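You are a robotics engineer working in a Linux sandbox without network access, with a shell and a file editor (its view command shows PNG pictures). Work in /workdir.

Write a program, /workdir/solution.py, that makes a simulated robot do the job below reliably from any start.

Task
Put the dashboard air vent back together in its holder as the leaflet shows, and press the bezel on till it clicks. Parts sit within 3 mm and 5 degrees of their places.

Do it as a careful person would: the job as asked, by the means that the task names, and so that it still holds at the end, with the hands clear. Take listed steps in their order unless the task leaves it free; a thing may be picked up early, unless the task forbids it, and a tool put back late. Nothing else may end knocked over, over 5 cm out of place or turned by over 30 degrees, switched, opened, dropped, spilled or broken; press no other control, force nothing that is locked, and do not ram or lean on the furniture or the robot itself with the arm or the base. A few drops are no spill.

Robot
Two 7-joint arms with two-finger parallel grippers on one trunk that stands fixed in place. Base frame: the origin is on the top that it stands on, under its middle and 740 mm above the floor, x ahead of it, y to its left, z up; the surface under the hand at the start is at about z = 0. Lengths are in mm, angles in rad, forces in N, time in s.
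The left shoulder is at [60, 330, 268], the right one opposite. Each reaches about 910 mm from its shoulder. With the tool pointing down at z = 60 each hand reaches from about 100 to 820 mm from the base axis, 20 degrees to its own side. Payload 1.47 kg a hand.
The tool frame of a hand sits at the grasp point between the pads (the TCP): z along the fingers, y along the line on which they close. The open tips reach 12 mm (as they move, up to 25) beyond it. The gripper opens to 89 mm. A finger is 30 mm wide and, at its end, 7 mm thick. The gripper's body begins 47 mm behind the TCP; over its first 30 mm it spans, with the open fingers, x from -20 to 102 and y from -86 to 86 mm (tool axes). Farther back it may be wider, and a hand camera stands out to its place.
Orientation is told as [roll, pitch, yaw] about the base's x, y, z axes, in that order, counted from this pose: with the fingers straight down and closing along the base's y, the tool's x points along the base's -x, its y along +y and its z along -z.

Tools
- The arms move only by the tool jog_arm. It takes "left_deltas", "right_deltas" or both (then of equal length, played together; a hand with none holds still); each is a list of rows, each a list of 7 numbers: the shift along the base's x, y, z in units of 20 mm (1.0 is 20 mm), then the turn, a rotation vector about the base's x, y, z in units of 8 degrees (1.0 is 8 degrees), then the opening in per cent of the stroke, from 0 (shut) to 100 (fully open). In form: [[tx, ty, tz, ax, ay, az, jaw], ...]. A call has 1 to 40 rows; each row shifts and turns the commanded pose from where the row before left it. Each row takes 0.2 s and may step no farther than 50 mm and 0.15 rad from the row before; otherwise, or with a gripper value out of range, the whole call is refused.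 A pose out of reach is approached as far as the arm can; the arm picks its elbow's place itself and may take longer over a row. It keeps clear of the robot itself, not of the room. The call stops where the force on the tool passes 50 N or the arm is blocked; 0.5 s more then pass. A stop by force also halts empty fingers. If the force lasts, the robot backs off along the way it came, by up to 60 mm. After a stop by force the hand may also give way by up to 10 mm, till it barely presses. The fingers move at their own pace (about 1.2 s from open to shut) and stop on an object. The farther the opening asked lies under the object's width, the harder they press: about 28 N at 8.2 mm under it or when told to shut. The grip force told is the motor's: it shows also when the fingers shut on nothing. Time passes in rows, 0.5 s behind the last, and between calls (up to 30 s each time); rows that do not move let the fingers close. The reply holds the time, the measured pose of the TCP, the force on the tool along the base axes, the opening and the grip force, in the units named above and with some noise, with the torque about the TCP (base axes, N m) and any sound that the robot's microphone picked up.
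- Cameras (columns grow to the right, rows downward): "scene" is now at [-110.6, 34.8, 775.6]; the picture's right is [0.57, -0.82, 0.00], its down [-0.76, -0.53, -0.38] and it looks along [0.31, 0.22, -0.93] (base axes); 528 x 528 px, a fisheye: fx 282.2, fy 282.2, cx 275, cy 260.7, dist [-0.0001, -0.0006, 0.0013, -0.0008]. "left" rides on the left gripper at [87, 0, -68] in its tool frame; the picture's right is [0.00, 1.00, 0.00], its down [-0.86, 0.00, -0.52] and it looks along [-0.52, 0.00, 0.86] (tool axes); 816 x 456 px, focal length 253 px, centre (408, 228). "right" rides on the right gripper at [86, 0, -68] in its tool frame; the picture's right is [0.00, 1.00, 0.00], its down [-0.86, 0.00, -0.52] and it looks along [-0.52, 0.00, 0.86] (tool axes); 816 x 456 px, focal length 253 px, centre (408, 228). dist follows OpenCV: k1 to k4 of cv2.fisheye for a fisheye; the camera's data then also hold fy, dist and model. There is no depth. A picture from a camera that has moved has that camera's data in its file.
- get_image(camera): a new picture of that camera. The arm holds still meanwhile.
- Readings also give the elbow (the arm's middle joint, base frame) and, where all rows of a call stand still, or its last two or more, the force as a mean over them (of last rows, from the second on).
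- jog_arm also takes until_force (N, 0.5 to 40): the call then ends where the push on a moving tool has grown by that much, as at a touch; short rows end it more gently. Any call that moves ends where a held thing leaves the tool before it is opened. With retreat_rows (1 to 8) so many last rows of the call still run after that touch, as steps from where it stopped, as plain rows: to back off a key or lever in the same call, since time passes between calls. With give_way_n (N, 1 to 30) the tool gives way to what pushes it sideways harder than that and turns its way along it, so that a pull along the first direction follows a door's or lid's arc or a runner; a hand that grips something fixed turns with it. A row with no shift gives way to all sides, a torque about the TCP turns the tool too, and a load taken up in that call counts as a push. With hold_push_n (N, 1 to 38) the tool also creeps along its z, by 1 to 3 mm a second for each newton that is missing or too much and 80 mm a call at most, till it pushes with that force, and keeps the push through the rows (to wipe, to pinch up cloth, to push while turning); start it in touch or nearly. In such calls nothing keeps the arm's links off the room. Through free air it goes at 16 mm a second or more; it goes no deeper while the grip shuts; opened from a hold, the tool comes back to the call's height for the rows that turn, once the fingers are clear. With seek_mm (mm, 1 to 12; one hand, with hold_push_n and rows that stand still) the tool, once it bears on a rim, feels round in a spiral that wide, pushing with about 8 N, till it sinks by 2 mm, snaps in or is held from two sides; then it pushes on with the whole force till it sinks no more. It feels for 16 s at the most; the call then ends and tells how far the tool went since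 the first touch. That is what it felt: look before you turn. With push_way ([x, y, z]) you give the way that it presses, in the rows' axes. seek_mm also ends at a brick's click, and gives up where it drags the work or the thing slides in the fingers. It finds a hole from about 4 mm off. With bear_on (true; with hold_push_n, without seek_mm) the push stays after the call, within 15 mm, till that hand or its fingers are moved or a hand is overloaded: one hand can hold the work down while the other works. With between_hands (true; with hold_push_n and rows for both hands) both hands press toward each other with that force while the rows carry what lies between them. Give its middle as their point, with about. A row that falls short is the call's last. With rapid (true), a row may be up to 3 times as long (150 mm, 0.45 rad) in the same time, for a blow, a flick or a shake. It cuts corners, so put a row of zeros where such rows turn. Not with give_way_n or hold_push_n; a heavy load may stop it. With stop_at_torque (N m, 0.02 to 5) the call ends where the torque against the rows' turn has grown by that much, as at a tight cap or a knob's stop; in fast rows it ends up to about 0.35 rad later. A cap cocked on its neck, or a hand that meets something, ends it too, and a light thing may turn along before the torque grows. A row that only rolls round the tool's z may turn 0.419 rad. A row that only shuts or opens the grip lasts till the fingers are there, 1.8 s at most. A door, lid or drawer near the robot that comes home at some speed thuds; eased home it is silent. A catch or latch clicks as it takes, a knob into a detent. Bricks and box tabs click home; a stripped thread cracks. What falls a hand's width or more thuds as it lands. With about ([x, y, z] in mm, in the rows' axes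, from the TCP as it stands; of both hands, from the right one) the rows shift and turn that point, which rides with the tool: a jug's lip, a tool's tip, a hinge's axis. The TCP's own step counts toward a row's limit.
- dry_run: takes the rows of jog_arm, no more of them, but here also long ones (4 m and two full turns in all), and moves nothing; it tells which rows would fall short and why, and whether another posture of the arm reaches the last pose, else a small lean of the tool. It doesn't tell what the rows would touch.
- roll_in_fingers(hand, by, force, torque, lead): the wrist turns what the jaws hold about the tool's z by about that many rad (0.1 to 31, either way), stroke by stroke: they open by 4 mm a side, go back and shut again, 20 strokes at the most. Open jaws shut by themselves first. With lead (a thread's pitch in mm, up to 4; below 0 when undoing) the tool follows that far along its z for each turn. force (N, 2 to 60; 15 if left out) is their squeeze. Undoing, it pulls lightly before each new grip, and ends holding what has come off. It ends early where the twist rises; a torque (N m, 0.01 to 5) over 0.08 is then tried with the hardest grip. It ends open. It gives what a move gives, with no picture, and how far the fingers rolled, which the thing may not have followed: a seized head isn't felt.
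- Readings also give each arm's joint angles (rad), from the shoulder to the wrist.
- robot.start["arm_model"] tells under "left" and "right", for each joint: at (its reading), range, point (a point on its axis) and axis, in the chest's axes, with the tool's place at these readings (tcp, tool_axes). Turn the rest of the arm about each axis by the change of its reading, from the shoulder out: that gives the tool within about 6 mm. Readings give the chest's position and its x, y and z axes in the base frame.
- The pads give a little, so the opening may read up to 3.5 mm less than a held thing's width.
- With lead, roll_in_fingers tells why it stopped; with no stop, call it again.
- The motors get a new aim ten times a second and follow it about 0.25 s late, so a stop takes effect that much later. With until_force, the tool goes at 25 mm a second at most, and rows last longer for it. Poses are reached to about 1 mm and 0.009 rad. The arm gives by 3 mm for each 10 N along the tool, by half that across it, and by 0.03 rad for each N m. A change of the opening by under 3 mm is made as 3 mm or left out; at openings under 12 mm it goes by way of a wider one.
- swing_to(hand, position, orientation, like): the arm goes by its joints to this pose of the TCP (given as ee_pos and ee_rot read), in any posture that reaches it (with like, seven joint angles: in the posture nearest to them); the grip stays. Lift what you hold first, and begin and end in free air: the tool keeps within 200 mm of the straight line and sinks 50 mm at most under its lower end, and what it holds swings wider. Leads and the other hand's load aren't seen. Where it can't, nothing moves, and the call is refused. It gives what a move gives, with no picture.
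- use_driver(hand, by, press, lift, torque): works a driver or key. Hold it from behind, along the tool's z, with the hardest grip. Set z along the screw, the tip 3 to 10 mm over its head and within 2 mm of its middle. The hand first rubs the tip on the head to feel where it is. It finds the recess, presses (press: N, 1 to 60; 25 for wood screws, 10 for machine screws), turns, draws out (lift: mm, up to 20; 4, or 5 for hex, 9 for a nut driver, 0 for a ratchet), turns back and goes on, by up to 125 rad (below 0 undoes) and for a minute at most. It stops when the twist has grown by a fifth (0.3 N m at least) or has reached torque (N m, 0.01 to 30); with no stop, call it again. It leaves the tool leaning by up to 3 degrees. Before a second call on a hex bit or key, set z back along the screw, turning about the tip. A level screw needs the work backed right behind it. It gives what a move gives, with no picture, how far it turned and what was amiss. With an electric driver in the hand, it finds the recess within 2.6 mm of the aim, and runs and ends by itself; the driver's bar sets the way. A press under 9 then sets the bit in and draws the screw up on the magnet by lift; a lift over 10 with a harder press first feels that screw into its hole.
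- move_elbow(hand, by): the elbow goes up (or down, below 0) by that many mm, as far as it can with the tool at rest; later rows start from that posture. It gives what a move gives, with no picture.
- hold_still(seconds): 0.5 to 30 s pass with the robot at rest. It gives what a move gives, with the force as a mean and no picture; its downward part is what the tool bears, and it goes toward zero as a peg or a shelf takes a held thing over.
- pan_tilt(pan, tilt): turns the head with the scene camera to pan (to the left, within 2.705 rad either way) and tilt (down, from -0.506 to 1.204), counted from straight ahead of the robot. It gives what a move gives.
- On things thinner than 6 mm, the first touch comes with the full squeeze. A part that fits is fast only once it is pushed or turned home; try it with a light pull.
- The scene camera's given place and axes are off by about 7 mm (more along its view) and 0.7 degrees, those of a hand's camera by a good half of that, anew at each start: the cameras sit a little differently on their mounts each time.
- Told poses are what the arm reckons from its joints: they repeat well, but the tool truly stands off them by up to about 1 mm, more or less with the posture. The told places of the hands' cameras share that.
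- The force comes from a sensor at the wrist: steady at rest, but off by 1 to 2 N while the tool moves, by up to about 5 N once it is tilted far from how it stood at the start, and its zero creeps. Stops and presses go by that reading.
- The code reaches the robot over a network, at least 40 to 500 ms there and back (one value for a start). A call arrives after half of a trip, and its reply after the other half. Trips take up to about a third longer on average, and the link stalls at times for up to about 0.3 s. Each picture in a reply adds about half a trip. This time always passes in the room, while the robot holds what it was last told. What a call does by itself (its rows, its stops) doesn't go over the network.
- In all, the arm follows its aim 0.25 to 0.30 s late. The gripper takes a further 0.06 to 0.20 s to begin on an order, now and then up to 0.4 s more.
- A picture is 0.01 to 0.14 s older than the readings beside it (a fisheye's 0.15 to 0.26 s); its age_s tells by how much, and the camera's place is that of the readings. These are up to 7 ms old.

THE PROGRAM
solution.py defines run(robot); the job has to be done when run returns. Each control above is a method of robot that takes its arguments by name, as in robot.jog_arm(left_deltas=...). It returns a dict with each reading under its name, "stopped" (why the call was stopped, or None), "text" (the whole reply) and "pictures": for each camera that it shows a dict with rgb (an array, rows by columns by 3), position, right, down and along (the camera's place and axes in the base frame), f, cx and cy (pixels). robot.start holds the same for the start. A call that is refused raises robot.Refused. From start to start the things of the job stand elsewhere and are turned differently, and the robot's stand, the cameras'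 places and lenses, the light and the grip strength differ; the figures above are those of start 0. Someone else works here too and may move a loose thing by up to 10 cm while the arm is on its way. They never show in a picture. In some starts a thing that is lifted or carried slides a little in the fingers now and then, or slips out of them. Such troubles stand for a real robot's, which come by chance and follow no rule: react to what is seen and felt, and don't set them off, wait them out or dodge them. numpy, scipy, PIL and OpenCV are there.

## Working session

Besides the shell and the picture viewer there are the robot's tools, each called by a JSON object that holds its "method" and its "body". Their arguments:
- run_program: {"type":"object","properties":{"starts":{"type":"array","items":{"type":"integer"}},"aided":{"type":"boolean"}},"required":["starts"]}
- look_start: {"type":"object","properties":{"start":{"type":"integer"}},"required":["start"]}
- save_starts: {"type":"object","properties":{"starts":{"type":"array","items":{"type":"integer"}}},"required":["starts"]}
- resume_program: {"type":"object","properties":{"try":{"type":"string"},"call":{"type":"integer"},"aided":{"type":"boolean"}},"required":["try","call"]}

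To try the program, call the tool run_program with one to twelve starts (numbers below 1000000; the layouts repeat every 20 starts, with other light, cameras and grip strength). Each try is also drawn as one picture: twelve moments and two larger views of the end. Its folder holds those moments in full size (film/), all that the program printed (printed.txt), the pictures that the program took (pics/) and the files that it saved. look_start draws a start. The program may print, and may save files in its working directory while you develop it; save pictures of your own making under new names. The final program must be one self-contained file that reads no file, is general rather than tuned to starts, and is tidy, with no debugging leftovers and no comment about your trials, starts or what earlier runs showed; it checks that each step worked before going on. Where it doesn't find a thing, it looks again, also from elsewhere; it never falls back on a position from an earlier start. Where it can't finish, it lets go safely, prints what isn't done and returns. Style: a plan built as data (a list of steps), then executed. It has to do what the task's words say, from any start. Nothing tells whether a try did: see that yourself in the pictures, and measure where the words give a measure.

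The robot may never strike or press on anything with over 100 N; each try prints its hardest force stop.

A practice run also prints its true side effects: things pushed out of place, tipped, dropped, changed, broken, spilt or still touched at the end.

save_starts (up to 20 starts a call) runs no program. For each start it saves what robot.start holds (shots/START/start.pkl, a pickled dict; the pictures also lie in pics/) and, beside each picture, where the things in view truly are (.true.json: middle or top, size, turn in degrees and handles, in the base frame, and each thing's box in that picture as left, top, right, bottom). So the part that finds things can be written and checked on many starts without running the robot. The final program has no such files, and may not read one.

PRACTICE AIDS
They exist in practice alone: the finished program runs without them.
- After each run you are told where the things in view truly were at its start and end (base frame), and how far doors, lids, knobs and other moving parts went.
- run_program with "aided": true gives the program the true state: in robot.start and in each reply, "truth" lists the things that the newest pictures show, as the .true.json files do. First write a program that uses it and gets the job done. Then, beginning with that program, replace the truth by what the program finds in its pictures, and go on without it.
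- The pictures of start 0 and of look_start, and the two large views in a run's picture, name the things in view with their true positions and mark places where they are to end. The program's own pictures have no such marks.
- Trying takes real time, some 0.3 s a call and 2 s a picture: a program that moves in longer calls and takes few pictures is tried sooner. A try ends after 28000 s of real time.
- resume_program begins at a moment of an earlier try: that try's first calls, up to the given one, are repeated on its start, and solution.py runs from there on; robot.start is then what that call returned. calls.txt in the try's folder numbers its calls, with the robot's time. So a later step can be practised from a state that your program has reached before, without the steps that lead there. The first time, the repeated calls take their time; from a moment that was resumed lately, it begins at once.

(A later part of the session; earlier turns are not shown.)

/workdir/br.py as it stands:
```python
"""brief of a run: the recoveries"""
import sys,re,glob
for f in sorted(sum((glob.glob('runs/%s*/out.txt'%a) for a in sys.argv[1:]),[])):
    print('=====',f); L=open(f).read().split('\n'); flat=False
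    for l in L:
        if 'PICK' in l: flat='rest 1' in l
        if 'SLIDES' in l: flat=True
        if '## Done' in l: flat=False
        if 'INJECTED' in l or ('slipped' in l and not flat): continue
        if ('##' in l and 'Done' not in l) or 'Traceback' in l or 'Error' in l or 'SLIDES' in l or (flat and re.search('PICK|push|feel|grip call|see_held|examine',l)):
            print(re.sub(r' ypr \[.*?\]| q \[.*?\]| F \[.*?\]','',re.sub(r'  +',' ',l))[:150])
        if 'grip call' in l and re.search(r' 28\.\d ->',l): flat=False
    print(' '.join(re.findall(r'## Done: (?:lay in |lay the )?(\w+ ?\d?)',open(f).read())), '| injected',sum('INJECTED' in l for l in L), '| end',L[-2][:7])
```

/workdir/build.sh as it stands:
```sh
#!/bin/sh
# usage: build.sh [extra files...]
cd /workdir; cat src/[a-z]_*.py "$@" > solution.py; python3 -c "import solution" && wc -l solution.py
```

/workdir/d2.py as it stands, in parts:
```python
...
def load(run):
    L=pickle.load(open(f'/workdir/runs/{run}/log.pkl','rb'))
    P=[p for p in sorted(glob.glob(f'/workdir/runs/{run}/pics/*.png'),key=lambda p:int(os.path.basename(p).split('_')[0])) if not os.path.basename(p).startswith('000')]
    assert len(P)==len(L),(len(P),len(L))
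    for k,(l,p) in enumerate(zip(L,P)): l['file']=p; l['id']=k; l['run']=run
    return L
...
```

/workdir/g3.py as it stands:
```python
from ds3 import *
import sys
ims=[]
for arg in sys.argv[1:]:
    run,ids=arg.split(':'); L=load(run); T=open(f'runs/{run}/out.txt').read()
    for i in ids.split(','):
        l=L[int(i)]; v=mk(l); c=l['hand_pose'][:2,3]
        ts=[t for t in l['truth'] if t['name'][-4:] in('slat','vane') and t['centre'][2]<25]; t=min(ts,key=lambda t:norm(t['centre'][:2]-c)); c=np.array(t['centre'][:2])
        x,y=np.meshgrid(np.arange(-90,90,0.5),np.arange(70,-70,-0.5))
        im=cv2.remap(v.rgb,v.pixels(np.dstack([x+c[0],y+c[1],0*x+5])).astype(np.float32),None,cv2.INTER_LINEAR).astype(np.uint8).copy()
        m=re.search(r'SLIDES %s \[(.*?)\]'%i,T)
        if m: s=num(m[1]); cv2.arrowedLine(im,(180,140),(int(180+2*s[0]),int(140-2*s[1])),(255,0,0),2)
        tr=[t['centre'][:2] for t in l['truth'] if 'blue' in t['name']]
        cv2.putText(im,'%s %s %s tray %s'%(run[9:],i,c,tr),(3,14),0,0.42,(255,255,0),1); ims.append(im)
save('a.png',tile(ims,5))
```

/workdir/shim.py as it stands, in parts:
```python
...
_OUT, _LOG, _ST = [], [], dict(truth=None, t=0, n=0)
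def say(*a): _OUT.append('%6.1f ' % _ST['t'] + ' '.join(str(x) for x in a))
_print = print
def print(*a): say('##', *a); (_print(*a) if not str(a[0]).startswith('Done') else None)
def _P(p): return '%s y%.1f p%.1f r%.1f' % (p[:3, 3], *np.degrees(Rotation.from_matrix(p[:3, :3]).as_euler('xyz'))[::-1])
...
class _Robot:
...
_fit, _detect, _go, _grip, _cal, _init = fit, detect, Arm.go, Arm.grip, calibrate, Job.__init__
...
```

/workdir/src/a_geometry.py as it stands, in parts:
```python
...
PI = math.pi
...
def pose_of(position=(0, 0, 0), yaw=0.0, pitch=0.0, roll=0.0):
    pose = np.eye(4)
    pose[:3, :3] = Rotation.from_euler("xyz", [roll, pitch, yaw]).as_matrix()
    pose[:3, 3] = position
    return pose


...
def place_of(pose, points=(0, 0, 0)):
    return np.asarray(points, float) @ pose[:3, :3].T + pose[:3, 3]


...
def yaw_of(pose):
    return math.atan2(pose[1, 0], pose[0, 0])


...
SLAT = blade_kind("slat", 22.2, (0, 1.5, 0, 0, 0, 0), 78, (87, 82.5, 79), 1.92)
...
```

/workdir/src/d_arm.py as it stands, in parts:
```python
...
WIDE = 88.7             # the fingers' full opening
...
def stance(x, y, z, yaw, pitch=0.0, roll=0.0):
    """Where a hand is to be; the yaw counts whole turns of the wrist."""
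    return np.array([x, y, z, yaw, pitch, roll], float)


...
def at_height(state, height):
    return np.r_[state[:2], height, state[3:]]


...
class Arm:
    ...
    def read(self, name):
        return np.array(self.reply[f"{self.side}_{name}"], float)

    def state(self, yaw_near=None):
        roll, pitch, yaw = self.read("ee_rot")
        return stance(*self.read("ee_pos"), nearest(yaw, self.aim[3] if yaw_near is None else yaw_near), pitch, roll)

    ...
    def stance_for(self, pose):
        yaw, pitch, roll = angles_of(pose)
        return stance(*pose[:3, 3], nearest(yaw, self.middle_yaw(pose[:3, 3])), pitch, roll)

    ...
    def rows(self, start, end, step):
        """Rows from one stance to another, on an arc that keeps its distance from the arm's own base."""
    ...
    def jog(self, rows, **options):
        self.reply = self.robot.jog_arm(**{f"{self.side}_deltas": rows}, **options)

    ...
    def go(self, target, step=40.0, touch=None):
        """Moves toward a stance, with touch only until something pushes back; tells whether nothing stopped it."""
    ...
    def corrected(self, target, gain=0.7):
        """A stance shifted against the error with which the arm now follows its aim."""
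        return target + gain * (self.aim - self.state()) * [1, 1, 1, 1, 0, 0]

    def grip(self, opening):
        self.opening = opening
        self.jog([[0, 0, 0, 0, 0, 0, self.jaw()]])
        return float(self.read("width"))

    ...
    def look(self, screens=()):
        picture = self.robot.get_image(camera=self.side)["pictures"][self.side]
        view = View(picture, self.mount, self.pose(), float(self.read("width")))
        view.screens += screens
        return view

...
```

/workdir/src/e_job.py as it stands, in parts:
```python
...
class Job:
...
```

View /workdir/pics/a.png

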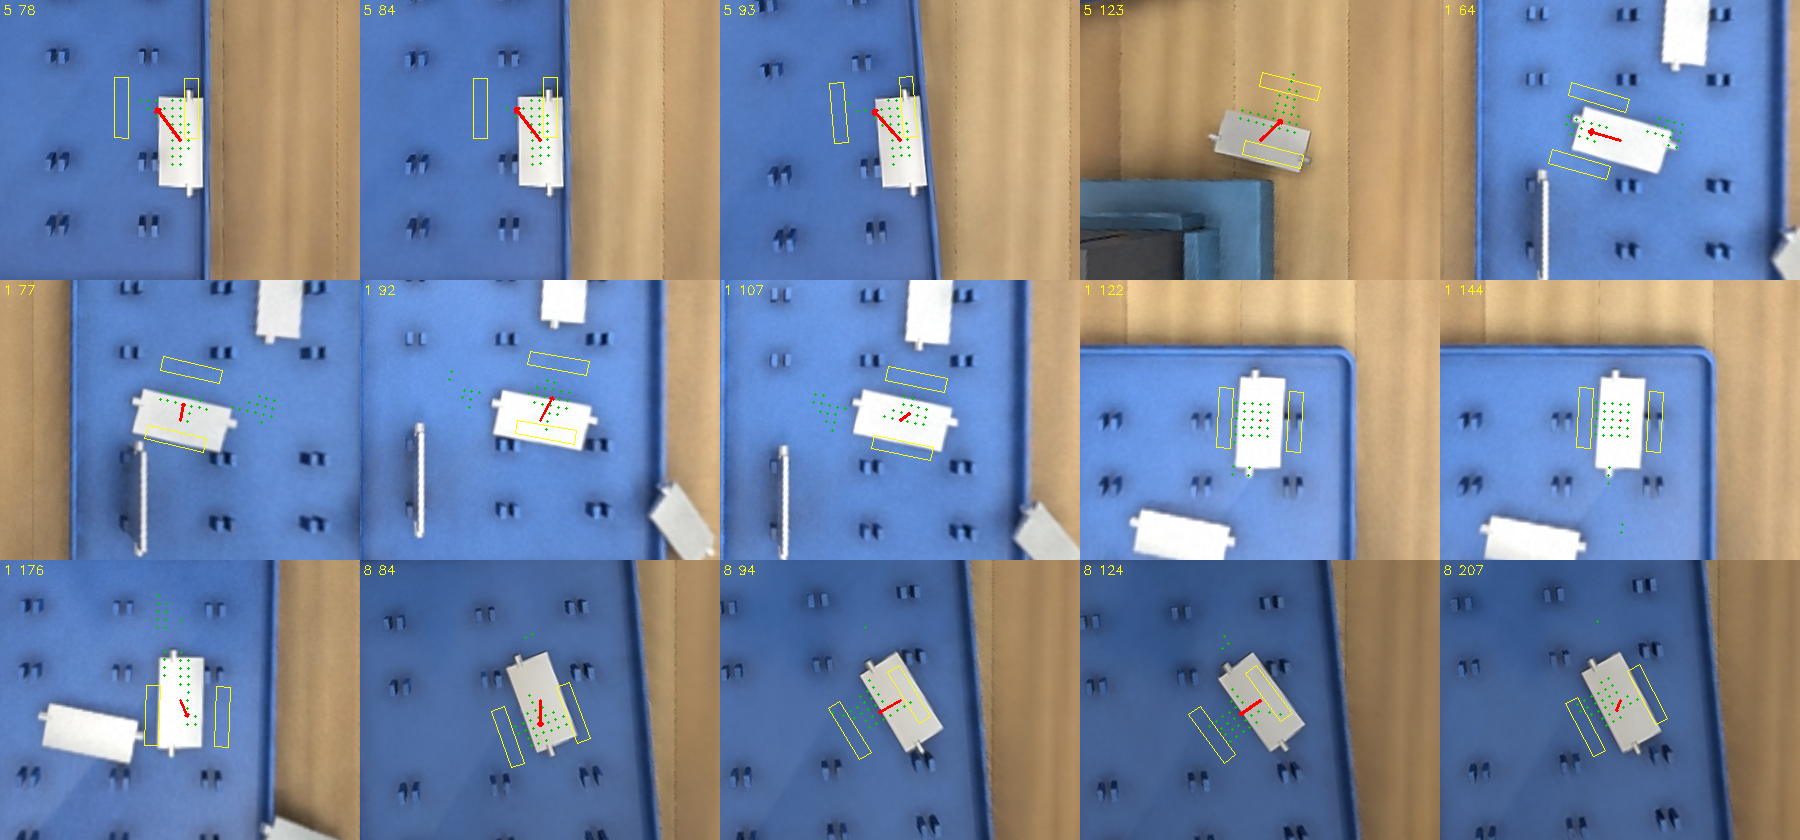

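```bash
cd /workdir && cat > inj.py <<'EOF'


# ======== drop injection (development)
_INJ = dict(left=None, n={}, rng=None, p=0.9, flat=set(), kinds=('vane', 'slat'))
_pick, _jog = Job.pick, Arm.jog
def _pick2(s, arm, kind, sighting):
    say('  PICK', kind.name, 'rest', kind.rests.index(sighting.rest), _P(sighting.pose))
    held = _pick(s, arm, kind, sighting)
    say('  GOT', kind.name, 'upright' if held[0] is kind.rests[0].grip else 'flat', held[1][:3, 3])
    if _INJ['rng'] is None: _INJ['rng'] = np.random.default_rng(int(s.robot.start['pictures']['scene']['rgb'].sum()) % 100000)
    rng, key = _INJ['rng'], len(s.fitted)
    _INJ['left'] = None
    if sighting.rest is not kind.rests[0] or any(kind.name in t['name'] and (t.get('tilt') or 0) > 45 and t['centre'][2] < 30 for t in _ST['truth'] or []): _INJ['flat'].add(kind.name)
    if kind.name in _INJ['kinds'] and kind.name not in _INJ['flat'] and _INJ['n'].get(key, 0) < 2 and rng.random() < _INJ['p']:
        _INJ['n'][key] = _INJ['n'].get(key, 0) + 1
        _INJ['left'] = int(rng.integers(4, 9))
    return held
def _jog2(s, rows, **k):
    left = _INJ['left']
    if not s.load or left is None or k: return _jog(s, rows, **k)
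    if left > len(rows):
        _INJ['left'] -= len(rows); return _jog(s, rows, **k)
    _INJ['left'] = None
    o = 100 * (s.load + 12) / WIDE
    _jog(s, rows[:left] + [r[:6] + [o] for r in rows[left:left + 2]] + [[0] * 6 + [o]] * 4)
    say('  INJECTED drop at', s.read('ee_pos'))
    _jog(s, [[0] * 7])
Job.pick, Arm.jog = _pick2, _jog2
EOF
sed -i "s/'PICK|push|feel|grip call|see_held|examine'/'PICK|GOT|push|feel|grip call|see_held|examine'/" br.py; ./build.sh shim.py inj.py
```

```text
1220 solution.py
```

{"method": "run_program", "body": {"starts": [11,12,13,14], "aided": true}}

```text
start 11: the program ran to its end; ended at 1705 s after 892 calls; force stops 2, the hardest at 50 N; side effects: none; picture: runs/027_start11/film.png
truly, at the start (base frame, mm): silver slat middle [202.0, 435.0, 15.0], turned -91.0 degrees; silver slat middle [247.0, 434.0, 15.0], turned -91.0 degrees; silver slat middle [292.0, 433.0, 15.0], turned -91.0 degrees; silver slat middle [200.0, 351.0, 15.0], turned -91.0 degrees; silver slat middle [245.0, 350.0, 15.0], turned -91.0 degrees; silver slat middle [290.0, 349.0, 15.0], turned -91.0 degrees; white vane middle [187.0, -74.0, 15.0], turned -90.0 degrees; white vane middle [227.0, -74.0, 15.0], turned -90.0 degrees; red thumb wheel middle [210.0, -192.0, 22.0], turned -90.0 degrees; black bezel middle [302.0, -107.0, 11.0], turned -90.0 degrees; air vent leaflet middle [548.0, 187.0, 133.0], turned -90.0 degrees; vent housing middle [250.0, 150.0, 51.0], turned -90.0 degrees; vent holder middle [250.0, 150.0, 19.0], turned -90.0 degrees; grey parts tray middle [256.0, -108.0, 7.0], turned -90.0 degrees; garage door section middle [826.0, 39.0, 427.0], turned to -0.0 degrees (shut 0.0, open 95.0)
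truly, at the end (base frame, mm): silver slat middle [248.0, 216.0, 70.0], turned -180.0 degrees; silver slat middle [249.0, 175.0, 70.0], turned 180.0 degrees; silver slat middle [248.0, 133.0, 70.0], turned -180.0 degrees; silver slat middle [249.0, 154.0, 70.0], turned -180.0 degrees; silver slat middle [249.0, 112.0, 70.0], turned -180.0 degrees; silver slat middle [248.0, 196.0, 70.0], turned -180.0 degrees; white vane middle [260.0, 164.0, 46.0], turned -90.0 degrees; white vane middle [239.0, 164.0, 46.0], turned 90.0 degrees; red thumb wheel middle [249.0, 83.0, 74.0], turned -90.0 degrees; black bezel middle [249.0, 149.0, 84.0], turned -90.0 degrees; grey parts tray middle [255.0, -105.0, 7.0], turned -90.0 degrees; teal towel middle [503.0, -395.0, 20.0], its own corners [[523.0, -391.0, 1.0], [573.0, -454.0, 1.0], [517.0, -434.0, 51.0], [436.0, -300.0, 1.0]], 29% lying open; blue parts tray middle [285.0, 351.0, 6.0], turned -94.0 degrees
truly, parts that move: garage door section turns from 0 (shut) to 95 (open) degrees: -0 at the start, -0 to -0 on the way, -0 at the end
Trying again, as the part slipped out of the fingers
Trying again, as the fingers did not get round the vane
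Trying again, as the part slipped out of the fingers
Trying again, as the part slipped out of the fingers
Trying again, as the part slipped out of the fingers
Trying again, as the slat is no longer where it was seen
Trying again, as the slat is no longer where it was seen
Trying again, as the fingers did not get round the slat
Trying again, as the fingers did not close on the slat
Trying again, as the part slipped out of the fingers
Trying again, as the fingers did not close on the slat
Trying again, as the part slipped out of the fingers
Trying again, as the fingers did not get round the slat
Trying again, as the part slipped out of the fingers
Trying again, as the part slipped out of the fingers
Trying again, as the part slipped out of the fingers
Trying again, as the part slipped out of the fingers

start 12: the program ran to its end; ended at 1396 s after 821 calls; force stops 0; side effects: none; picture: runs/027_start12/film.png
truly, at the start (base frame, mm): silver slat middle [205.0, 432.0, 15.0], turned -90.0 degrees; silver slat middle [250.0, 432.0, 15.0], turned -90.0 degrees; silver slat middle [295.0, 432.0, 15.0], turned -90.0 degrees; silver slat middle [205.0, 348.0, 15.0], turned -90.0 degrees; silver slat middle [250.0, 348.0, 15.0], turned -90.0 degrees; silver slat middle [295.0, 348.0, 15.0], turned -90.0 degrees; white vane middle [187.0, -76.0, 15.0], turned -90.0 degrees; white vane middle [227.0, -76.0, 15.0], turned -90.0 degrees; red thumb wheel middle [209.0, -194.0, 22.0], turned -90.0 degrees; black bezel middle [301.0, -110.0, 11.0], turned -90.0 degrees; vent housing middle [250.0, 150.0, 51.0], turned -90.0 degrees; air vent leaflet middle [535.0, 250.0, 133.0], turned -89.0 degrees; vent holder middle [250.0, 150.0, 19.0],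 turned -90.0 degrees; grey parts tray middle [255.0, -110.0, 7.0], turned -90.0 degrees; garage door section middle [826.0, 39.0, 427.0], turned to -0.0 degrees (shut 0.0, open 95.0)
truly, at the end (base frame, mm): silver slat middle [251.0, 133.0, 70.0], turned 180.0 degrees; silver slat middle [251.0, 217.0, 70.0], turned -180.0 degrees; silver slat middle [250.0, 175.0, 70.0], turned -180.0 degrees; silver slat middle [250.0, 154.0, 70.0], turned -180.0 degrees; silver slat middle [251.0, 112.0, 70.0], turned -180.0 degrees; silver slat middle [251.0, 196.0, 70.0], turned -180.0 degrees; white vane middle [240.0, 165.0, 46.0], turned 90.0 degrees; white vane middle [262.0, 165.0, 46.0], turned -90.0 degrees; red thumb wheel middle [251.0, 84.0, 74.0], turned -90.0 degrees; black bezel middle [251.0, 150.0, 84.0], turned -90.0 degrees; grey parts tray middle [255.0, -110.0, 7.0], turned -90.0 degrees; teal towel middle [503.0, -395.0, 20.0], its own corners [[523.0, -391.0, 1.0], [573.0, -454.0, 1.0], [517.0, -434.0, 51.0], [436.0, -300.0, 1.0]], 29% lying open; blue parts tray middle [201.0, 357.0, 6.0], turned -95.0 degrees
truly, parts that move: garage door section turns from 0 (shut) to 95 (open) degrees: -0 at the start, -0 to -0 on the way, -0 at the end
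Trying again, as the part slipped out of the fingers
Trying again, as the part slipped out of the fingers
Trying again, as the part slipped out of the fingers
Trying again, as the part slipped out of the fingers
Trying again, as the part slipped out of the fingers
Trying again, as the part slipped out of the fingers
Trying again, as the fingers did not get round the slat
Trying again, as the fingers did not get round the slat
Trying again, as the fingers did not get round the slat
Trying again, as the fingers did not close on the slat
Trying again, as the fingers did not get round the slat
Trying again, as the fingers did not get round the slat
Trying again, as the fingers did not get round the slat

start 13: the program ran to its end; ended at 1481 s after 748 calls; force stops 4, the hardest at 50 N; side effects: none; picture: runs/027_start13/film.png
truly, at the start (base frame, mm): silver slat middle [205.0, 432.0, 15.0], turned -90.0 degrees; silver slat middle [250.0, 432.0, 15.0], turned -90.0 degrees; silver slat middle [295.0, 432.0, 15.0], turned -90.0 degrees; silver slat middle [205.0, 348.0, 15.0], turned -90.0 degrees; silver slat middle [250.0, 348.0, 15.0], turned -90.0 degrees; silver slat middle [295.0, 348.0, 15.0], turned -90.0 degrees; white vane middle [187.0, -76.0, 15.0], turned -90.0 degrees; white vane middle [227.0, -76.0, 15.0], turned -90.0 degrees; red thumb wheel middle [209.0, -194.0, 22.0], turned -90.0 degrees; black bezel middle [301.0, -110.0, 11.0], turned -90.0 degrees; vent housing middle [250.0, 150.0, 51.0], turned -90.0 degrees; air vent leaflet middle [537.0, 125.0, 133.0], turned -98.0 degrees; vent holder middle [250.0, 150.0, 19.0], turned -90.0 degrees; grey parts tray middle [255.0, -110.0, 7.0], turned -90.0 degrees
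truly, at the end (base frame, mm): silver slat middle [249.0, 196.0, 70.0], turned -180.0 degrees; silver slat middle [249.0, 176.0, 70.0], turned -180.0 degrees; silver slat middle [249.0, 218.0, 70.0], turned 180.0 degrees; silver slat middle [249.0, 155.0, 70.0], turned 180.0 degrees; silver slat middle [250.0, 113.0, 70.0], turned -180.0 degrees; silver slat middle [249.0, 134.0, 70.0], turned 180.0 degrees; white vane middle [260.0, 165.0, 46.0], turned -90.0 degrees; white vane middle [238.0, 165.0, 46.0], turned -90.0 degrees; red thumb wheel middle [250.0, 84.0, 74.0], turned -90.0 degrees; black bezel middle [249.0, 150.0, 84.0], turned -90.0 degrees; grey parts tray middle [256.0, -111.0, 7.0], turned -90.0 degrees; teal towel middle [503.0, -395.0, 20.0], its own corners [[523.0, -391.0, 1.0], [573.0, -454.0, 1.0], [517.0, -434.0, 51.0], [436.0, -300.0, 1.0]], 29% lying open; blue parts tray middle [295.0, 359.0, 6.0], turned -96.0 degrees
Trying again, as the part slipped out of the fingers
Trying again, as the part slipped out of the fingers
Trying again, as the part slipped out of the fingers
Trying again, as the part slipped out of the fingers
Trying again, as the part slipped out of the fingers
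Trying again, as the part slipped out of the fingers
Trying again, as the fingers did not get round the slat
Trying again, as the fingers did not close on the slat
Trying again, as the fingers did not close on the slat
Trying again, as the fingers did not close on the slat
Trying again, as the fingers did not close on the slat
Trying again, as the fingers did not close on the slat
Trying again, as the fingers did not close on the slat

start 14: the program ran to its end; ended at 1785 s after 884 calls; force stops 2, the hardest at 50 N; side effects: none; picture: runs/027_start14/film.png
truly, at the start (base frame, mm): silver slat middle [205.0, 432.0, 15.0], turned -90.0 degrees; silver slat middle [250.0, 432.0, 15.0], turned -90.0 degrees; silver slat middle [295.0, 432.0, 15.0], turned -90.0 degrees; silver slat middle [205.0, 348.0, 15.0], turned -90.0 degrees; silver slat middle [250.0, 348.0, 15.0], turned -90.0 degrees; silver slat middle [295.0, 348.0, 15.0], turned -90.0 degrees; white vane middle [187.0, -76.0, 15.0], turned -90.0 degrees; white vane middle [227.0, -76.0, 15.0], turned -90.0 degrees; red thumb wheel middle [209.0, -194.0, 22.0], turned -90.0 degrees; black bezel middle [301.0, -110.0, 11.0], turned -90.0 degrees; vent housing middle [250.0, 150.0, 51.0], turned -90.0 degrees; air vent leaflet middle [539.0, 28.0, 133.0], turned -92.0 degrees; vent holder middle [250.0, 150.0, 19.0], turned -90.0 degrees; grey parts tray middle [255.0, -110.0, 7.0], turned -90.0 degrees
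truly, at the end (base frame, mm): silver slat middle [250.0, 196.0, 70.0], turned -180.0 degrees; silver slat middle [250.0, 112.0, 70.0], turned -180.0 degrees; silver slat middle [383.0, 374.0, 6.0], turned -91.0 degrees; silver slat middle [250.0, 154.0, 70.0], turned -180.0 degrees; silver slat middle [250.0, 133.0, 70.0], turned -180.0 degrees; silver slat middle [249.0, 217.0, 70.0], turned -180.0 degrees; white vane middle [239.0, 164.0, 46.0], turned 90.0 degrees; white vane middle [262.0, 164.0, 46.0], turned -90.0 degrees; red thumb wheel middle [206.0, -192.0, 22.0], turned -89.0 degrees; black bezel middle [299.0, -107.0, 11.0], turned -89.0 degrees; grey parts tray middle [252.0, -107.0, 7.0], turned -89.0 degrees; teal towel middle [504.0, -395.0, 20.0], its own corners [[523.0, -391.0, 1.0], [574.0, -454.0, 1.0], [517.0, -434.0, 51.0], [437.0, -300.0, 1.0]], 29% lying open; blue parts tray middle [340.0, 374.0, 6.0], turned -91.0 degrees; air vent leaflet middle [539.0, 28.0, 133.0], turned -92.0 degrees
Trying again, as the part slipped out of the fingers
Trying again, as the part slipped out of the fingers
Trying again, as the fingers did not get round the vane
Trying again, as the fingers did not get round the vane
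Trying again, as the part slipped out of the fingers
Trying again, as the part slipped out of the fingers
Trying again, as the left hand met something on its way
Trying again, as the fingers did not close on the slat
Trying again, as the fingers did not close on the slat
Trying again, as the fingers did not close on the slat
Trying again, as the fingers did not close on the slat
Trying again, as the fingers did not close on the slat
Trying again, as the fingers did not close on the slat
Trying again, as the fingers did not close on the slat
Trying again, as the fingers did not close on the slat
Trying again, as the fingers did not close on the slat
Trying again, as the fingers did not close on the slat
Trying again, as the left hand sees no slat that it can take
Trying again, as the right hand sees no slat that it can take
Trying again, as the left hand sees no slat that it can take
Trying again, as the right hand sees no slat that it can take
Trying again, as the left hand sees no slat that it can take
Trying again, as the right hand sees no slat that it can take
Stopped, as the slat would not go in. Not done: lay in slat 6; lay in the thumb wheel; lay the bezel on, its small window over the wheel; press the bezel on till it clicks; take the hands clear
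```

```bash
cd /workdir && cat > tr.py <<'EOF'
"""tray track between pictures, with the events in between"""
import sys,re,pickle,numpy as np
for run in sys.argv[1:]:
    L=pickle.load(open(f'runs/{run}/log.pkl','rb')); print('=====',run); last={}
    for i,l in enumerate(L):
        for t in l['truth'] or []:
            if 'tray' in t['name']:
                n=t['name'][:4]; c=np.array(t['centre'][:2])
                if n in last and np.linalg.norm(c-last[n][0])>2.5: print(' ',n,last[n][0],'->',c,'d',c-last[n][0],'between pic',last[n][1],last[n][2],'and',i,l['where'],'call',l['call'])
                last[n]=(c,i,l['where'])
EOF
python3 tr.py 027_start11 027_start12 027_start13 027_start14 | cut -c1-150
```

```text
===== 027_start11
  blue [244. 392.] -> [242. 355.] d [ -2. -37.] between pic 102 draw_clear and 103 draw_clear call 424
  blue [242. 355.] -> [242. 350.] d [ 0. -5.] between pic 105 draw_clear and 106 draw_clear call 436
  blue [243. 350.] -> [257. 352.] d [14.  2.] between pic 120 reach_for and 121 inspect call 492
  blue [257. 352.] -> [266. 352.] d [9. 0.] between pic 127 reach_for and 128 inspect call 518
  blue [266. 352.] -> [277. 351.] d [11. -1.] between pic 134 reach_for and 135 inspect call 543
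  blue [277. 351.] -> [283. 352.] d [6. 1.] between pic 141 reach_for and 142 inspect call 569
  blue [283. 352.] -> [280. 352.] d [-3.  0.] between pic 157 draw_clear and 158 draw_clear call 622
===== 027_start12
  blue [249. 390.] -> [252. 388.] d [ 3. -2.] between pic 98 draw_clear and 99 draw_clear call 418
  blue [252. 387.] -> [250. 384.] d [-2. -3.] between pic 110 draw_clear and 111 draw_clear call 460
  blue [250. 384.] -> [241. 372.] d [ -9. -12.] between pic 113 draw_clear and 114 draw_clear call 472
  blue [241. 372.] -> [239. 367.] d [-2. -5.] between pic 122 draw_clear and 123 draw_clear call 502
  blue [239. 367.] -> [233. 363.] d [-6. -4.] between pic 125 draw_clear and 126 draw_clear call 514
  blue [232. 362.] -> [228. 360.] d [-4. -2.] between pic 137 draw_clear and 138 draw_clear call 556
  blue [228. 361.] -> [223. 360.] d [-5. -1.] between pic 149 draw_clear and 150 draw_clear call 603
  blue [223. 360.] -> [214. 359.] d [-9. -1.] between pic 158 draw_clear and 159 draw_clear call 633
  blue [214. 359.] -> [206. 357.] d [-8. -2.] between pic 161 draw_clear and 162 draw_clear call 645
  blue [206. 357.] -> [201. 356.] d [-5. -1.] between pic 170 draw_clear and 171 draw_clear call 675
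===== 027_start13
  blue [249. 390.] -> [250. 354.] d [  1. -36.] between pic 97 draw_clear and 98 draw_clear call 403
  blue [250. 354.] -> [251. 351.] d [ 1. -3.] between pic 100 draw_clear and 101 draw_clear call 415
  blue [251. 351.] -> [255. 352.] d [4. 1.] between pic 115 reach_for and 116 inspect call 471
  blue [255. 352.] -> [262. 353.] d [7. 1.] between pic 125 reach_for and 126 inspect call 508
  blue [262. 353.] -> [267. 355.] d [5. 2.] between pic 132 reach_for and 133 inspect call 533
  blue [267. 354.] -> [283. 357.] d [16.  3.] between pic 142 reach_for and 143 inspect call 570
  blue [284. 357.] -> [289. 358.] d [5. 1.] between pic 152 reach_for and 153 inspect call 607
  blue [290. 358.] -> [295. 359.] d [5. 1.] between pic 166 reach_for and 167 see_held call 664
===== 027_start14
  grey [ 254. -109.] -> [ 252. -107.] d [-2.  2.] between pic 34 draw_clear and 35 draw_clear call 132
  blue [248. 390.] -> [249. 372.] d [  1. -18.] between pic 114 draw_clear and 115 draw_clear call 461
  blue [249. 371.] -> [255. 373.] d [6. 2.] between pic 120 reach_for and 121 inspect call 487
  blue [255. 373.] -> [262. 374.] d [7. 1.] between pic 127 reach_for and 128 inspect call 512
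  blue [262. 374.] -> [268. 376.] d [6. 2.] between pic 134 reach_for and 135 inspect call 538
  blue [268. 376.] -> [274. 378.] d [6. 2.] between pic 141 reach_for and 142 inspect call 563
  blue [274. 378.] -> [281. 378.] d [7. 0.] between pic 148 reach_for and 149 inspect call 588
  blue [281. 378.] -> [288. 379.] d [7. 1.] between pic 155 reach_for and 156 inspect call 613
  blue [288. 379.] -> [295. 379.] d [7. 0.] between pic 162 reach_for and 163 inspect call 640
  blue [295. 379.] -> [298. 380.] d [3. 1.] between pic 172 reach_for and 173 inspect call 679
  blue [298. 380.] -> [330. 374.] d [32. -6.] between pic 179 reach_for and 180 inspect call 705
  blue [330. 374.] -> [340. 374.] d [10.  0.] between pic 186 reach_for and 187 inspect call 731
```

```bash
cd /workdir && python3 br.py 027_start13 | grep -v examine | cut -c1-130 | head -90
```

```text
===== runs/027_start13/out.txt
 776.6 SLIDES 97 [ 2.2 -41.7] [ -6.6 -43.7]
 789.1 feel STOP [273. 433.5 31.6] err [-0.5 0. 6.7]
 792.1 push 4 [276.2 392.6 31.4] None
 800.4 SLIDES 100 [ -0.3 -36.9] [ -5.1 -39.9]
 812.8 feel STOP [275.9 393.9 31.5] err [-0.6 -0.9 6.1]
 814.8 push 4 [276.8 378.1 31.6] stopped in row 6 (left hand): the force on the tool passed its limit at 50 N (the readings are fr
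 823.0 PICK slat rest 1 [272.7 380.5 6. ] y-102.5 p0.0 r90.0
 834.9 feel STOP [277.2 380.1 37. ] err [ 0.2 0.9 12.2]
 834.9 ## Trying again, as the fingers did not get round the slat
 862.8 SLIDES 109 [ -1.2 -24.3] [ -6.9 -31.3]
 875.0 feel STOP [275.8 379.7 31.8] err [-0.7 0.5 7.4]
 877.2 push 4 [275.8 355.7 31.6] None
 885.5 SLIDES 112 [ 3.3 -4.6] [-0.6 -4. ]
 898.7 feel STOP [277.4 358.8 31.6] err [-0.6 -1.6 6.1]
 899.9 push 4 [280.5 354.8 31.3] None
 908.2 PICK slat rest 1 [274.2 359.6 6. ] y-97.4 p0.0 r90.0
 920.5 feel STOP [277.9 359.8 28.9] err [0.3 0.3 4. ]
 928.5 grip call 467 0 -> 17.3
 930.9 grip call 468 28 -> 28.1
 930.9 ## Trying again, as the fingers did not close on the slat
 958.9 SLIDES 121 [-0.3 -4. ] [0. 0.]
 971.6 feel STOP [284.4 359.2 31.6] err [0.9 0. 6.2]
 972.9 push 4 [284. 355.9 31.5] None
 981.1 SLIDES 124 [0. 0.] [-0.2 -4. ]
 981.1 PICK slat rest 1 [279.8 356.3 6. ] y-93.4 p0.0 r90.0
 994.5 feel STOP [284.7 354.9 28.7] err [ 0.7 -1.3 2.7]
1000.0 grip call 504 0 -> 0.0
1002.3 grip call 505 28 -> 28.1
1002.3 ## Trying again, as the fingers did not close on the slat
1028.0 SLIDES 131 [0. 0.] [ 0.2 -4. ]
1028.0 PICK slat rest 1 [286.9 356.7 6. ] y-87.7 p0.0 r90.0
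1041.5 feel STOP [291. 356.2 28.8] err [ 0.3 -0.4 4.8]
1049.0 grip call 529 0 -> 11.5
1051.0 grip call 530 28 -> 27.5
1051.0 ## Trying again, as the fingers did not close on the slat
1079.4 SLIDES 138 [ 0.3 -4. ] [-3.6 -4.3]
1091.9 feel STOP [299.2 356.6 31.6] err [ 1.6 -1. 7. ]
1093.1 push 4 [299.8 353.8 31.4] None
1101.3 SLIDES 141 [0. 0.] [ 0.4 -4. ]
1101.3 PICK slat rest 1 [295.5 354.7 6. ] y-84.4 p0.0 r90.0
1114.7 feel STOP [299.8 354.6 29. ] err [ 0.6 -0.8 3.9]
1121.9 grip call 566 0 -> 17.3
1124.6 grip call 567 28 -> 28.4
1124.6 ## Trying again, as the fingers did not close on the slat
1149.8 SLIDES 148 [ 0.7 -3.9] [-3.2 -4.7]
1161.9 feel STOP [318.1 356.9 31.5] err [ 0.1 -0.5 6.3]
1163.3 push 4 [318.7 354.3 31.6] stopped in row 2 (left hand): the force on the tool passed its limit at 50 N (the readings are fr
1172.3 SLIDES 151 [0. 0.] [ 0.7 -3.9]
1172.3 PICK slat rest 1 [314.4 353.8 6. ] y-80.1 p0.0 r90.0
1186.2 feel STOP [318.4 353.9 28.8] err [-0.1 -0.9 3.9]
1199.7 grip call 603 0 -> 6.5
1202.0 grip call 604 28 -> 28.1
1202.0 ## Trying again, as the fingers did not close on the slat
1229.0 SLIDES 158 [0. 0.] [ 0.6 -3.9]
1229.0 PICK slat rest 1 [316.7 355. 6. ] y-80.7 p-0.0 r90.0
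1241.7 feel STOP [320.8 355.6 28.8] err [-0.2 0.8 4.9]
1246.8 grip call 629 0 -> 0.0
1248.7 grip call 630 28 -> 28.1
1248.7 ## Trying again, as the fingers did not close on the slat
1278.6 SLIDES 165 [0. 0.] [ 0.8 -3.9]
1278.6 PICK slat rest 1 [316.7 355.3 6. ] y-78.6 p0.0 r90.0
1291.8 feel STOP [320.6 355.4 28.6] err [ 0.2 -1. 4.3]
1300.7 grip call 655 0 -> 2.9
1302.0 grip call 656 13 -> 12.8
1304.9 grip call 658 0 -> 3.2
1304.9 GOT slat upright [ 0. 0. -21.5]
1314.4 fit see_held [167] slat moved [ 0. -0.6 -0. ] [249.6 176.6 116.1] y179.9 p0.0 r-14.4 s0.54 | true [249.0, 177.0, 112.0] y18
1316.8 feel ok [250.8 170.7 123.6] err [ 0.4 -0.7 -0. ]
1318.7 feel STOP [250.8 170.5 116.9] err [ 0.6 -0.7 18.3]
1321.0 feel ok [251. 170.6 124.2] err [-0.4 -0.4 0.2]
1322.9 feel STOP [251.1 170.5 117.1] err [-0.6 -0.6 18.6]
1325.1 feel ok [249. 170.6 123.7] err [ 0.1 -0.1 -0.4]
1328.6 feel ok [249.2 170.8 99. ] err [ 0.1 -0.1 0.2]
1330.2 grip call 673 7.7 -> 7.9
unfold  find  vane 1 vane 2 slat 1 slat 2 slat 3 slat 4 slat 5 slat 6 the  bezel  press  take  | injected 5 | end 1480.5 
```

```bash
cd /workdir && python3 br.py 027_start11 027_start12 027_start14| grep -E "GOT|=====|PICK" | cut -c1-130; grep -n "" runs/027_start13/calls.txt | sed -n '392,404p' | cut -c1-160; python3 g3.py 027_start13:97,100,109 027_start11:102,105 027_start12:98,110,113,122,158 027_start14:114
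```

```text
===== runs/027_start11/out.txt
 162.3 PICK vane rest 1 [251.3 -70.3 6. ] y92.5 p0.0 r90.0
 233.1 PICK vane rest 1 [249.2 -62. 6. ] y91.4 p-0.0 r90.0
 253.1 GOT vane flat [ -0. 4. -23.4]
 825.8 PICK slat rest 1 [218.9 366. 6. ] y-95.1 p0.0 r90.0
 909.2 PICK slat rest 1 [222.8 357.1 6. ] y-91.8 p0.0 r90.0
 959.1 PICK slat rest 1 [238.2 358.6 6. ] y-88.3 p0.0 r90.0
 975.7 GOT slat flat [ 0.4 -4. -22.9]
1005.4 PICK slat rest 1 [247.3 358.4 6. ] y-87.6 p-0.0 r90.0
1058.0 PICK slat rest 1 [259.5 357.2 6. ] y-86.4 p-0.0 r90.0
1079.8 GOT slat flat [ -0.8 -4. -23. ]
1112.0 PICK slat rest 1 [265.8 357.8 6. ] y-86.3 p0.0 r90.0
1192.6 PICK slat rest 1 [256.1 356.5 6. ] y-88.9 p-0.0 r90.0
1210.7 GOT slat flat [ -0.2 -4. -22.8]
1280.2 PICK slat rest 1 [255.2 355. 6. ] y-87.9 p0.0 r90.0
1299.1 GOT slat flat [ -0.6 -4. -23.2]
1348.6 PICK slat rest 1 [255.8 355.3 6. ] y-87.9 p0.0 r90.0
1368.5 GOT slat flat [ -0.1 -4. -23. ]
1439.2 PICK slat rest 1 [253.7 355.2 6. ] y-89.1 p-0.0 r90.0
1458.7 GOT slat flat [ -0.4 -4. -22.9]
1507.7 PICK slat rest 1 [257.9 355.5 6. ] y-90.3 p0.0 r90.0
1532.0 GOT slat upright [ 0. 0. -21.5]
===== runs/027_start12/out.txt
 143.2 PICK vane rest 1 [134. -76.1 2.6] y95.7 p0.3 r88.8
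 162.1 GOT vane flat [ -0.8 4. -22.5]
 713.9 PICK slat rest 1 [317.3 413. 7.7] y88.8 p-1.6 r82.2
 784.9 PICK slat rest 1 [306.1 390. 6. ] y87.7 p0.0 r90.0
 857.0 PICK slat rest 1 [298.2 373.1 6. ] y86.4 p0.0 r90.0
 933.0 PICK slat rest 1 [293. 363.2 6. ] y85.7 p0.0 r90.0
1020.0 PICK slat rest 1 [287. 357.3 6. ] y83.2 p0.0 r90.0
1093.7 PICK slat rest 1 [269.7 354. 6. ] y82.4 p0.0 r90.0
1167.8 PICK slat rest 1 [260. 349.1 6. ] y79.6 p-0.0 r90.0
1238.6 PICK slat rest 1 [255.1 350.1 6. ] y79.3 p0.0 r90.0
1255.5 GOT slat flat [ -0.7 4. -23.2]
===== runs/027_start14/out.txt
 215.5 PICK vane rest 1 [205.7 -72. 6. ] y89.9 p0.0 r90.0
 304.4 PICK vane rest 1 [203.2 -71.1 6. ] y90.2 p-0.0 r90.0
 420.1 PICK vane rest 1 [203.3 -71.3 6. ] y90.1 p0.0 r90.0
 441.9 GOT vane flat [ 0.3 4. -23.1]
 940.6 PICK slat rest 1 [274.4 372.6 6. ] y-88.6 p-0.0 r90.0
 993.5 PICK slat rest 1 [282.3 373.3 6. ] y-85.5 p-0.0 r90.0
1047.0 PICK slat rest 1 [290.2 374.2 6. ] y-83.7 p0.0 r90.0
1099.4 PICK slat rest 1 [297.5 374.9 6. ] y-81.0 p0.0 r90.0
1149.9 PICK slat rest 1 [304.6 376. 6. ] y-78.8 p0.0 r90.0
1196.9 PICK slat rest 1 [310.8 376.4 6. ] y-78.6 p0.0 r90.0
1250.2 PICK slat rest 1 [317.9 377.1 6. ] y-78.5 p0.0 r90.0
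1326.9 PICK slat rest 1 [325.6 377.5 6. ] y-78.0 p-0.0 r90.0
1377.4 PICK slat rest 1 [326.6 377.3 6. ] y-77.1 p0.0 r90.0
1430.8 PICK slat rest 1 [359. 375.9 6. ] y-92.7 p-0.0 r90.0
392:392 776.6 s jog_arm
393:393 777.0 s get_image
394:394 780.0 s dry_run
395:395 780.4 s get_image
396:396 780.9 s dry_run
397:397 782.4 s jog_arm
398:398 786.7 s jog_arm
399:399 789.1 s jog_arm
400:400 792.1 s jog_arm
401:401 794.1 s jog_arm
402:402 797.0 s jog_arm
403:403 797.3 s get_image
404:404 800.4 s jog_arm
```

View /workdir/pics/a.png

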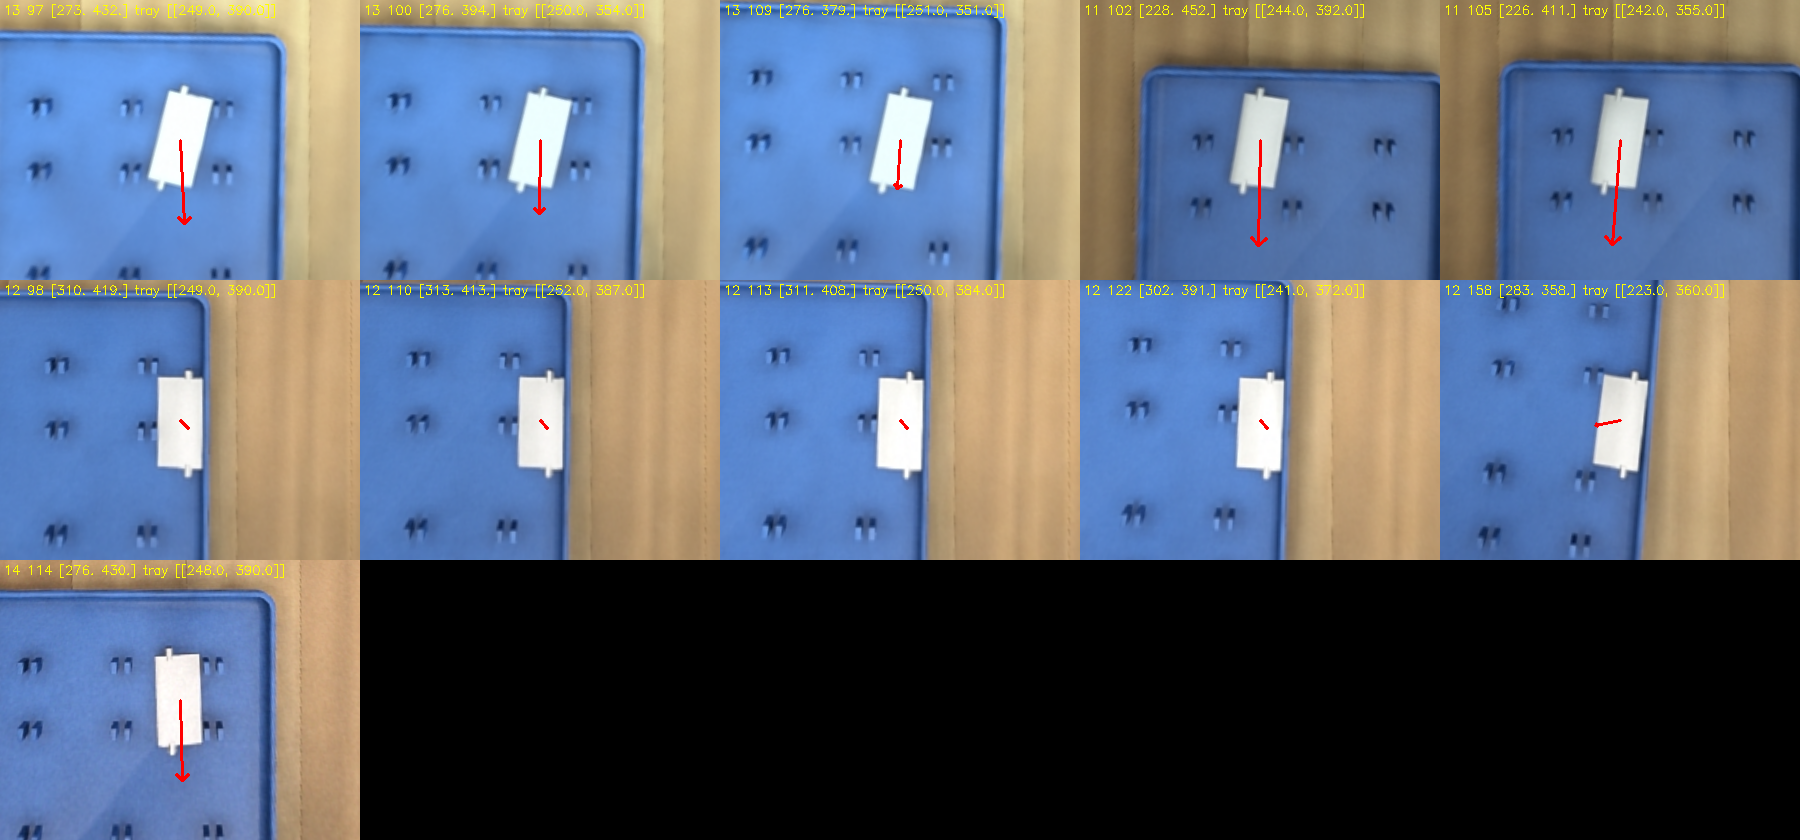

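```bash
cd /workdir && cat > exp_pins.py <<'EOF'

VARIANTS = [(2, 0, 0), (0, 0, 0), (2, 6, 0), (2, -6, 0), (4, 0, 0), (2, 0, 1), (1, 10, 0), (1, -10, 0), (1, 0, 0), (0, 0, 1)]
def run(robot):
    r = _Robot(robot); job = Job(r); arm = job.arms['left']; job.housing = pose_of((250, 150, 0), -PI / 2)
    arm.aim = arm.state(-PI / 2); arm.opening = float(arm.read('width'))
    row = lambda o: [0, 0, 0, 0, 0, 0, 100 * o / WIDE]
    def truth():
        view = arm.look()
        t = min((t for t in _ST['truth'] if 'slat' in t['name']), key=lambda t: norm(t['centre'][:2] - arm.aim[:2]))
        return t, view, [t['centre'][:2] for t in _ST['truth'] if 'blue' in t['name']]
    try:
        for pre, off, ramp in VARIANTS:
            t, view, tray = truth()
            if t['tilt'] < 45: _print('upright', t['centre']); break
            poses = [pose_of((*t['centre'][:2], t['centre'][2] - 2), math.radians(t['yaw']) + tw) @ SLAT.rests[1].pose for tw in (0, PI)]
            part = max(poses, key=lambda p: _fit([view], SLAT.shape, p, (2, 2, 2, 0, 0.03, 0))[1])
            spot = place_of(part, (0, 0, -off))
            s = min((arm.stance_for(pose_of((*spot[:2], part[2, 3] + 19), yaw_of(part) + k)) for k in (PI / 2, -PI / 2)), key=arm.strain)
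            arm.opening = 60
            if arm.aim[2] > 100: arm.go(at_height(s, arm.aim[2]))
            arm.go(at_height(s, 52), 15); arm.go(arm.corrected(at_height(s, s[2] - 5)), 4, touch=3); z0 = arm.state()[2]; touch = arm.aim.copy()
            if pre: arm.go(at_height(arm.aim, arm.aim[2] - pre), 2)
            f0 = arm.read('wrist_force')[2]
            if ramp: arm.jog([row(o) for o in np.linspace(59, 44, 12)])
            w = arm.grip(0)
            arm.go(at_height(touch, touch[2] + 20), 7); w1 = arm.read('width')
            arm.go(at_height(touch, 100), 20); w2 = arm.read('width')
            arm.go(at_height(touch, 100) + stance(0, 30, 0, 0.3, 0.5)); arm.go(at_height(touch, 100)); w3 = arm.read('width')
            t2, _, tray2 = truth()
            _print('pre', pre, 'off', off, 'ramp', ramp, 'tilt', t['tilt'], 'z %.1f F %.0f' % (z0, f0), 'w', w, w1, w2, w3, 'held', t2['centre'], t2['tilt'], 'tray', tray, tray2)
            arm.go(at_height(touch, touch[2] + 12), 15); arm.go(touch, 4, touch=3); arm.grip(60); arm.go(at_height(touch, 75), 15)
    except Exception: _print(_tb.format_exc())
    open('out.txt', 'w').write('\n'.join(_OUT) + '\n')
EOF
./build.sh shim.py exp_pins.py; python3 - <<'EOF'
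import pickle
for run,i in (('027_start13',97),('027_start11',102),('027_start12',98),('027_start14',114)):
    print(run,pickle.load(open(f'/workdir/runs/{run}/log.pkl','rb'))[i]['call'])
EOF
```

```text
1225 solution.py
027_start13 395
027_start11 416
027_start12 410
027_start14 453
```

{"method": "resume_program", "body": {"try": "027_start13", "call": 395, "aided": true}}

```text
start 13: the program ran to its end; ended at 1009 s after 141 calls; force stops 0; side effects: none; picture: runs/028_start13/film.png
truly, at the start (base frame, mm): silver slat middle [205.0, 432.0, 15.0], turned -90.0 degrees; silver slat middle [250.0, 432.0, 15.0], turned -90.0 degrees; silver slat middle [295.0, 432.0, 15.0], turned -90.0 degrees; silver slat middle [205.0, 348.0, 15.0], turned -90.0 degrees; silver slat middle [250.0, 348.0, 15.0], turned -90.0 degrees; silver slat middle [295.0, 348.0, 15.0], turned -90.0 degrees; white vane middle [187.0, -76.0, 15.0], turned -90.0 degrees; white vane middle [227.0, -76.0, 15.0], turned -90.0 degrees; red thumb wheel middle [209.0, -194.0, 22.0], turned -90.0 degrees; black bezel middle [301.0, -110.0, 11.0], turned -90.0 degrees; vent housing middle [250.0, 150.0, 51.0], turned -90.0 degrees; air vent leaflet middle [537.0, 125.0, 133.0], turned -98.0 degrees; vent holder middle [250.0, 150.0, 19.0], turned -90.0 degrees; grey parts tray middle [255.0, -110.0, 7.0], turned -90.0 degrees
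truly, at the end (base frame, mm): silver slat middle [249.0, 197.0, 70.0], turned 180.0 degrees; silver slat middle [282.0, 442.0, 6.0], turned -79.0 degrees; silver slat middle [249.0, 218.0, 70.0], turned 180.0 degrees; silver slat middle [249.0, 155.0, 70.0], turned 180.0 degrees; silver slat middle [250.0, 114.0, 70.0], turned -180.0 degrees; silver slat middle [249.0, 134.0, 70.0], turned 180.0 degrees; white vane middle [260.0, 166.0, 46.0], turned -90.0 degrees; white vane middle [238.0, 165.0, 46.0], turned -90.0 degrees; red thumb wheel middle [209.0, -194.0, 22.0], turned -90.0 degrees; black bezel middle [301.0, -110.0, 11.0], turned -90.0 degrees; blue parts tray middle [247.0, 388.0, 6.0], turned -97.0 degrees; grey parts tray middle [255.0, -110.0, 7.0], turned -90.0 degrees; vent holder middle [250.0, 150.0, 19.0], turned -90.0 degrees; vent housing middle [249.0, 151.0, 51.0], turned -90.0 degrees; teal towel middle [503.0, -395.0, 20.0], its own corners [[523.0, -391.0, 1.0], [573.0, -454.0, 1.0], [517.0, -434.0, 51.0], [436.0, -300.0, 1.0]], 29% lying open; air vent leaflet middle [537.0, 125.0, 133.0], turned -98.0 degrees
pre 2 off 0 ramp 0 tilt 86 z 25.0 F 7 w 52.0 52.0 52.0 52.0 held [272.0, 431.0, 79.0] 86 tray [[249.0, 390.0]] [[249.0, 390.0]]
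pre 0 off 0 ramp 0 tilt 86 z 24.8 F 1 w 52.0 52.0 52.0 52.0 held [273.0, 432.0, 80.0] 86 tray [[249.0, 390.0]] [[249.0, 390.0]]
pre 2 off 6 ramp 0 tilt 86 z 24.9 F 7 w 52.0 52.0 52.0 52.0 held [272.0, 430.0, 79.0] 86 tray [[249.0, 390.0]] [[249.0, 389.0]]
pre 2 off -6 ramp 0 tilt 86 z 24.9 F 7 w 52.0 52.0 52.0 52.0 held [272.0, 428.0, 79.0] 86 tray [[249.0, 389.0]] [[248.0, 390.0]]
pre 4 off 0 ramp 0 tilt 86 z 24.8 F 6 w 52.0 52.0 52.0 52.0 held [272.0, 429.0, 79.0] 86 tray [[248.0, 390.0]] [[249.0, 389.0]]
pre 2 off 0 ramp 1 tilt 86 z 24.9 F 7 w 52.0 52.0 52.0 52.0 held [272.0, 428.0, 79.0] 86 tray [[249.0, 389.0]] [[249.0, 389.0]]
pre 1 off 10 ramp 0 tilt 86 z 24.8 F 4 w 52.0 52.0 52.0 52.0 held [273.0, 428.0, 79.0] 86 tray [[249.0, 389.0]] [[248.0, 387.0]]
pre 1 off -10 ramp 0 tilt 86 z 33.0 F 2 w 0.0 0.0 0.0 0.0 held [279.0, 431.0, 6.0] 86 tray [[245.0, 381.0]] [[248.0, 374.0]]
pre 1 off 0 ramp 0 tilt 86 z 32.8 F 3 w 0.0 0.0 0.0 0.0 held [275.0, 453.0, 6.0] 86 tray [[250.0, 371.0]] [[246.0, 396.0]]
pre 0 off 0 ramp 1 tilt 86 z 32.9 F 0 w 0.0 0.0 0.0 0.0 held [277.0, 458.0, 6.0] 86 tray [[248.0, 375.0]] [[244.0, 403.0]]
```

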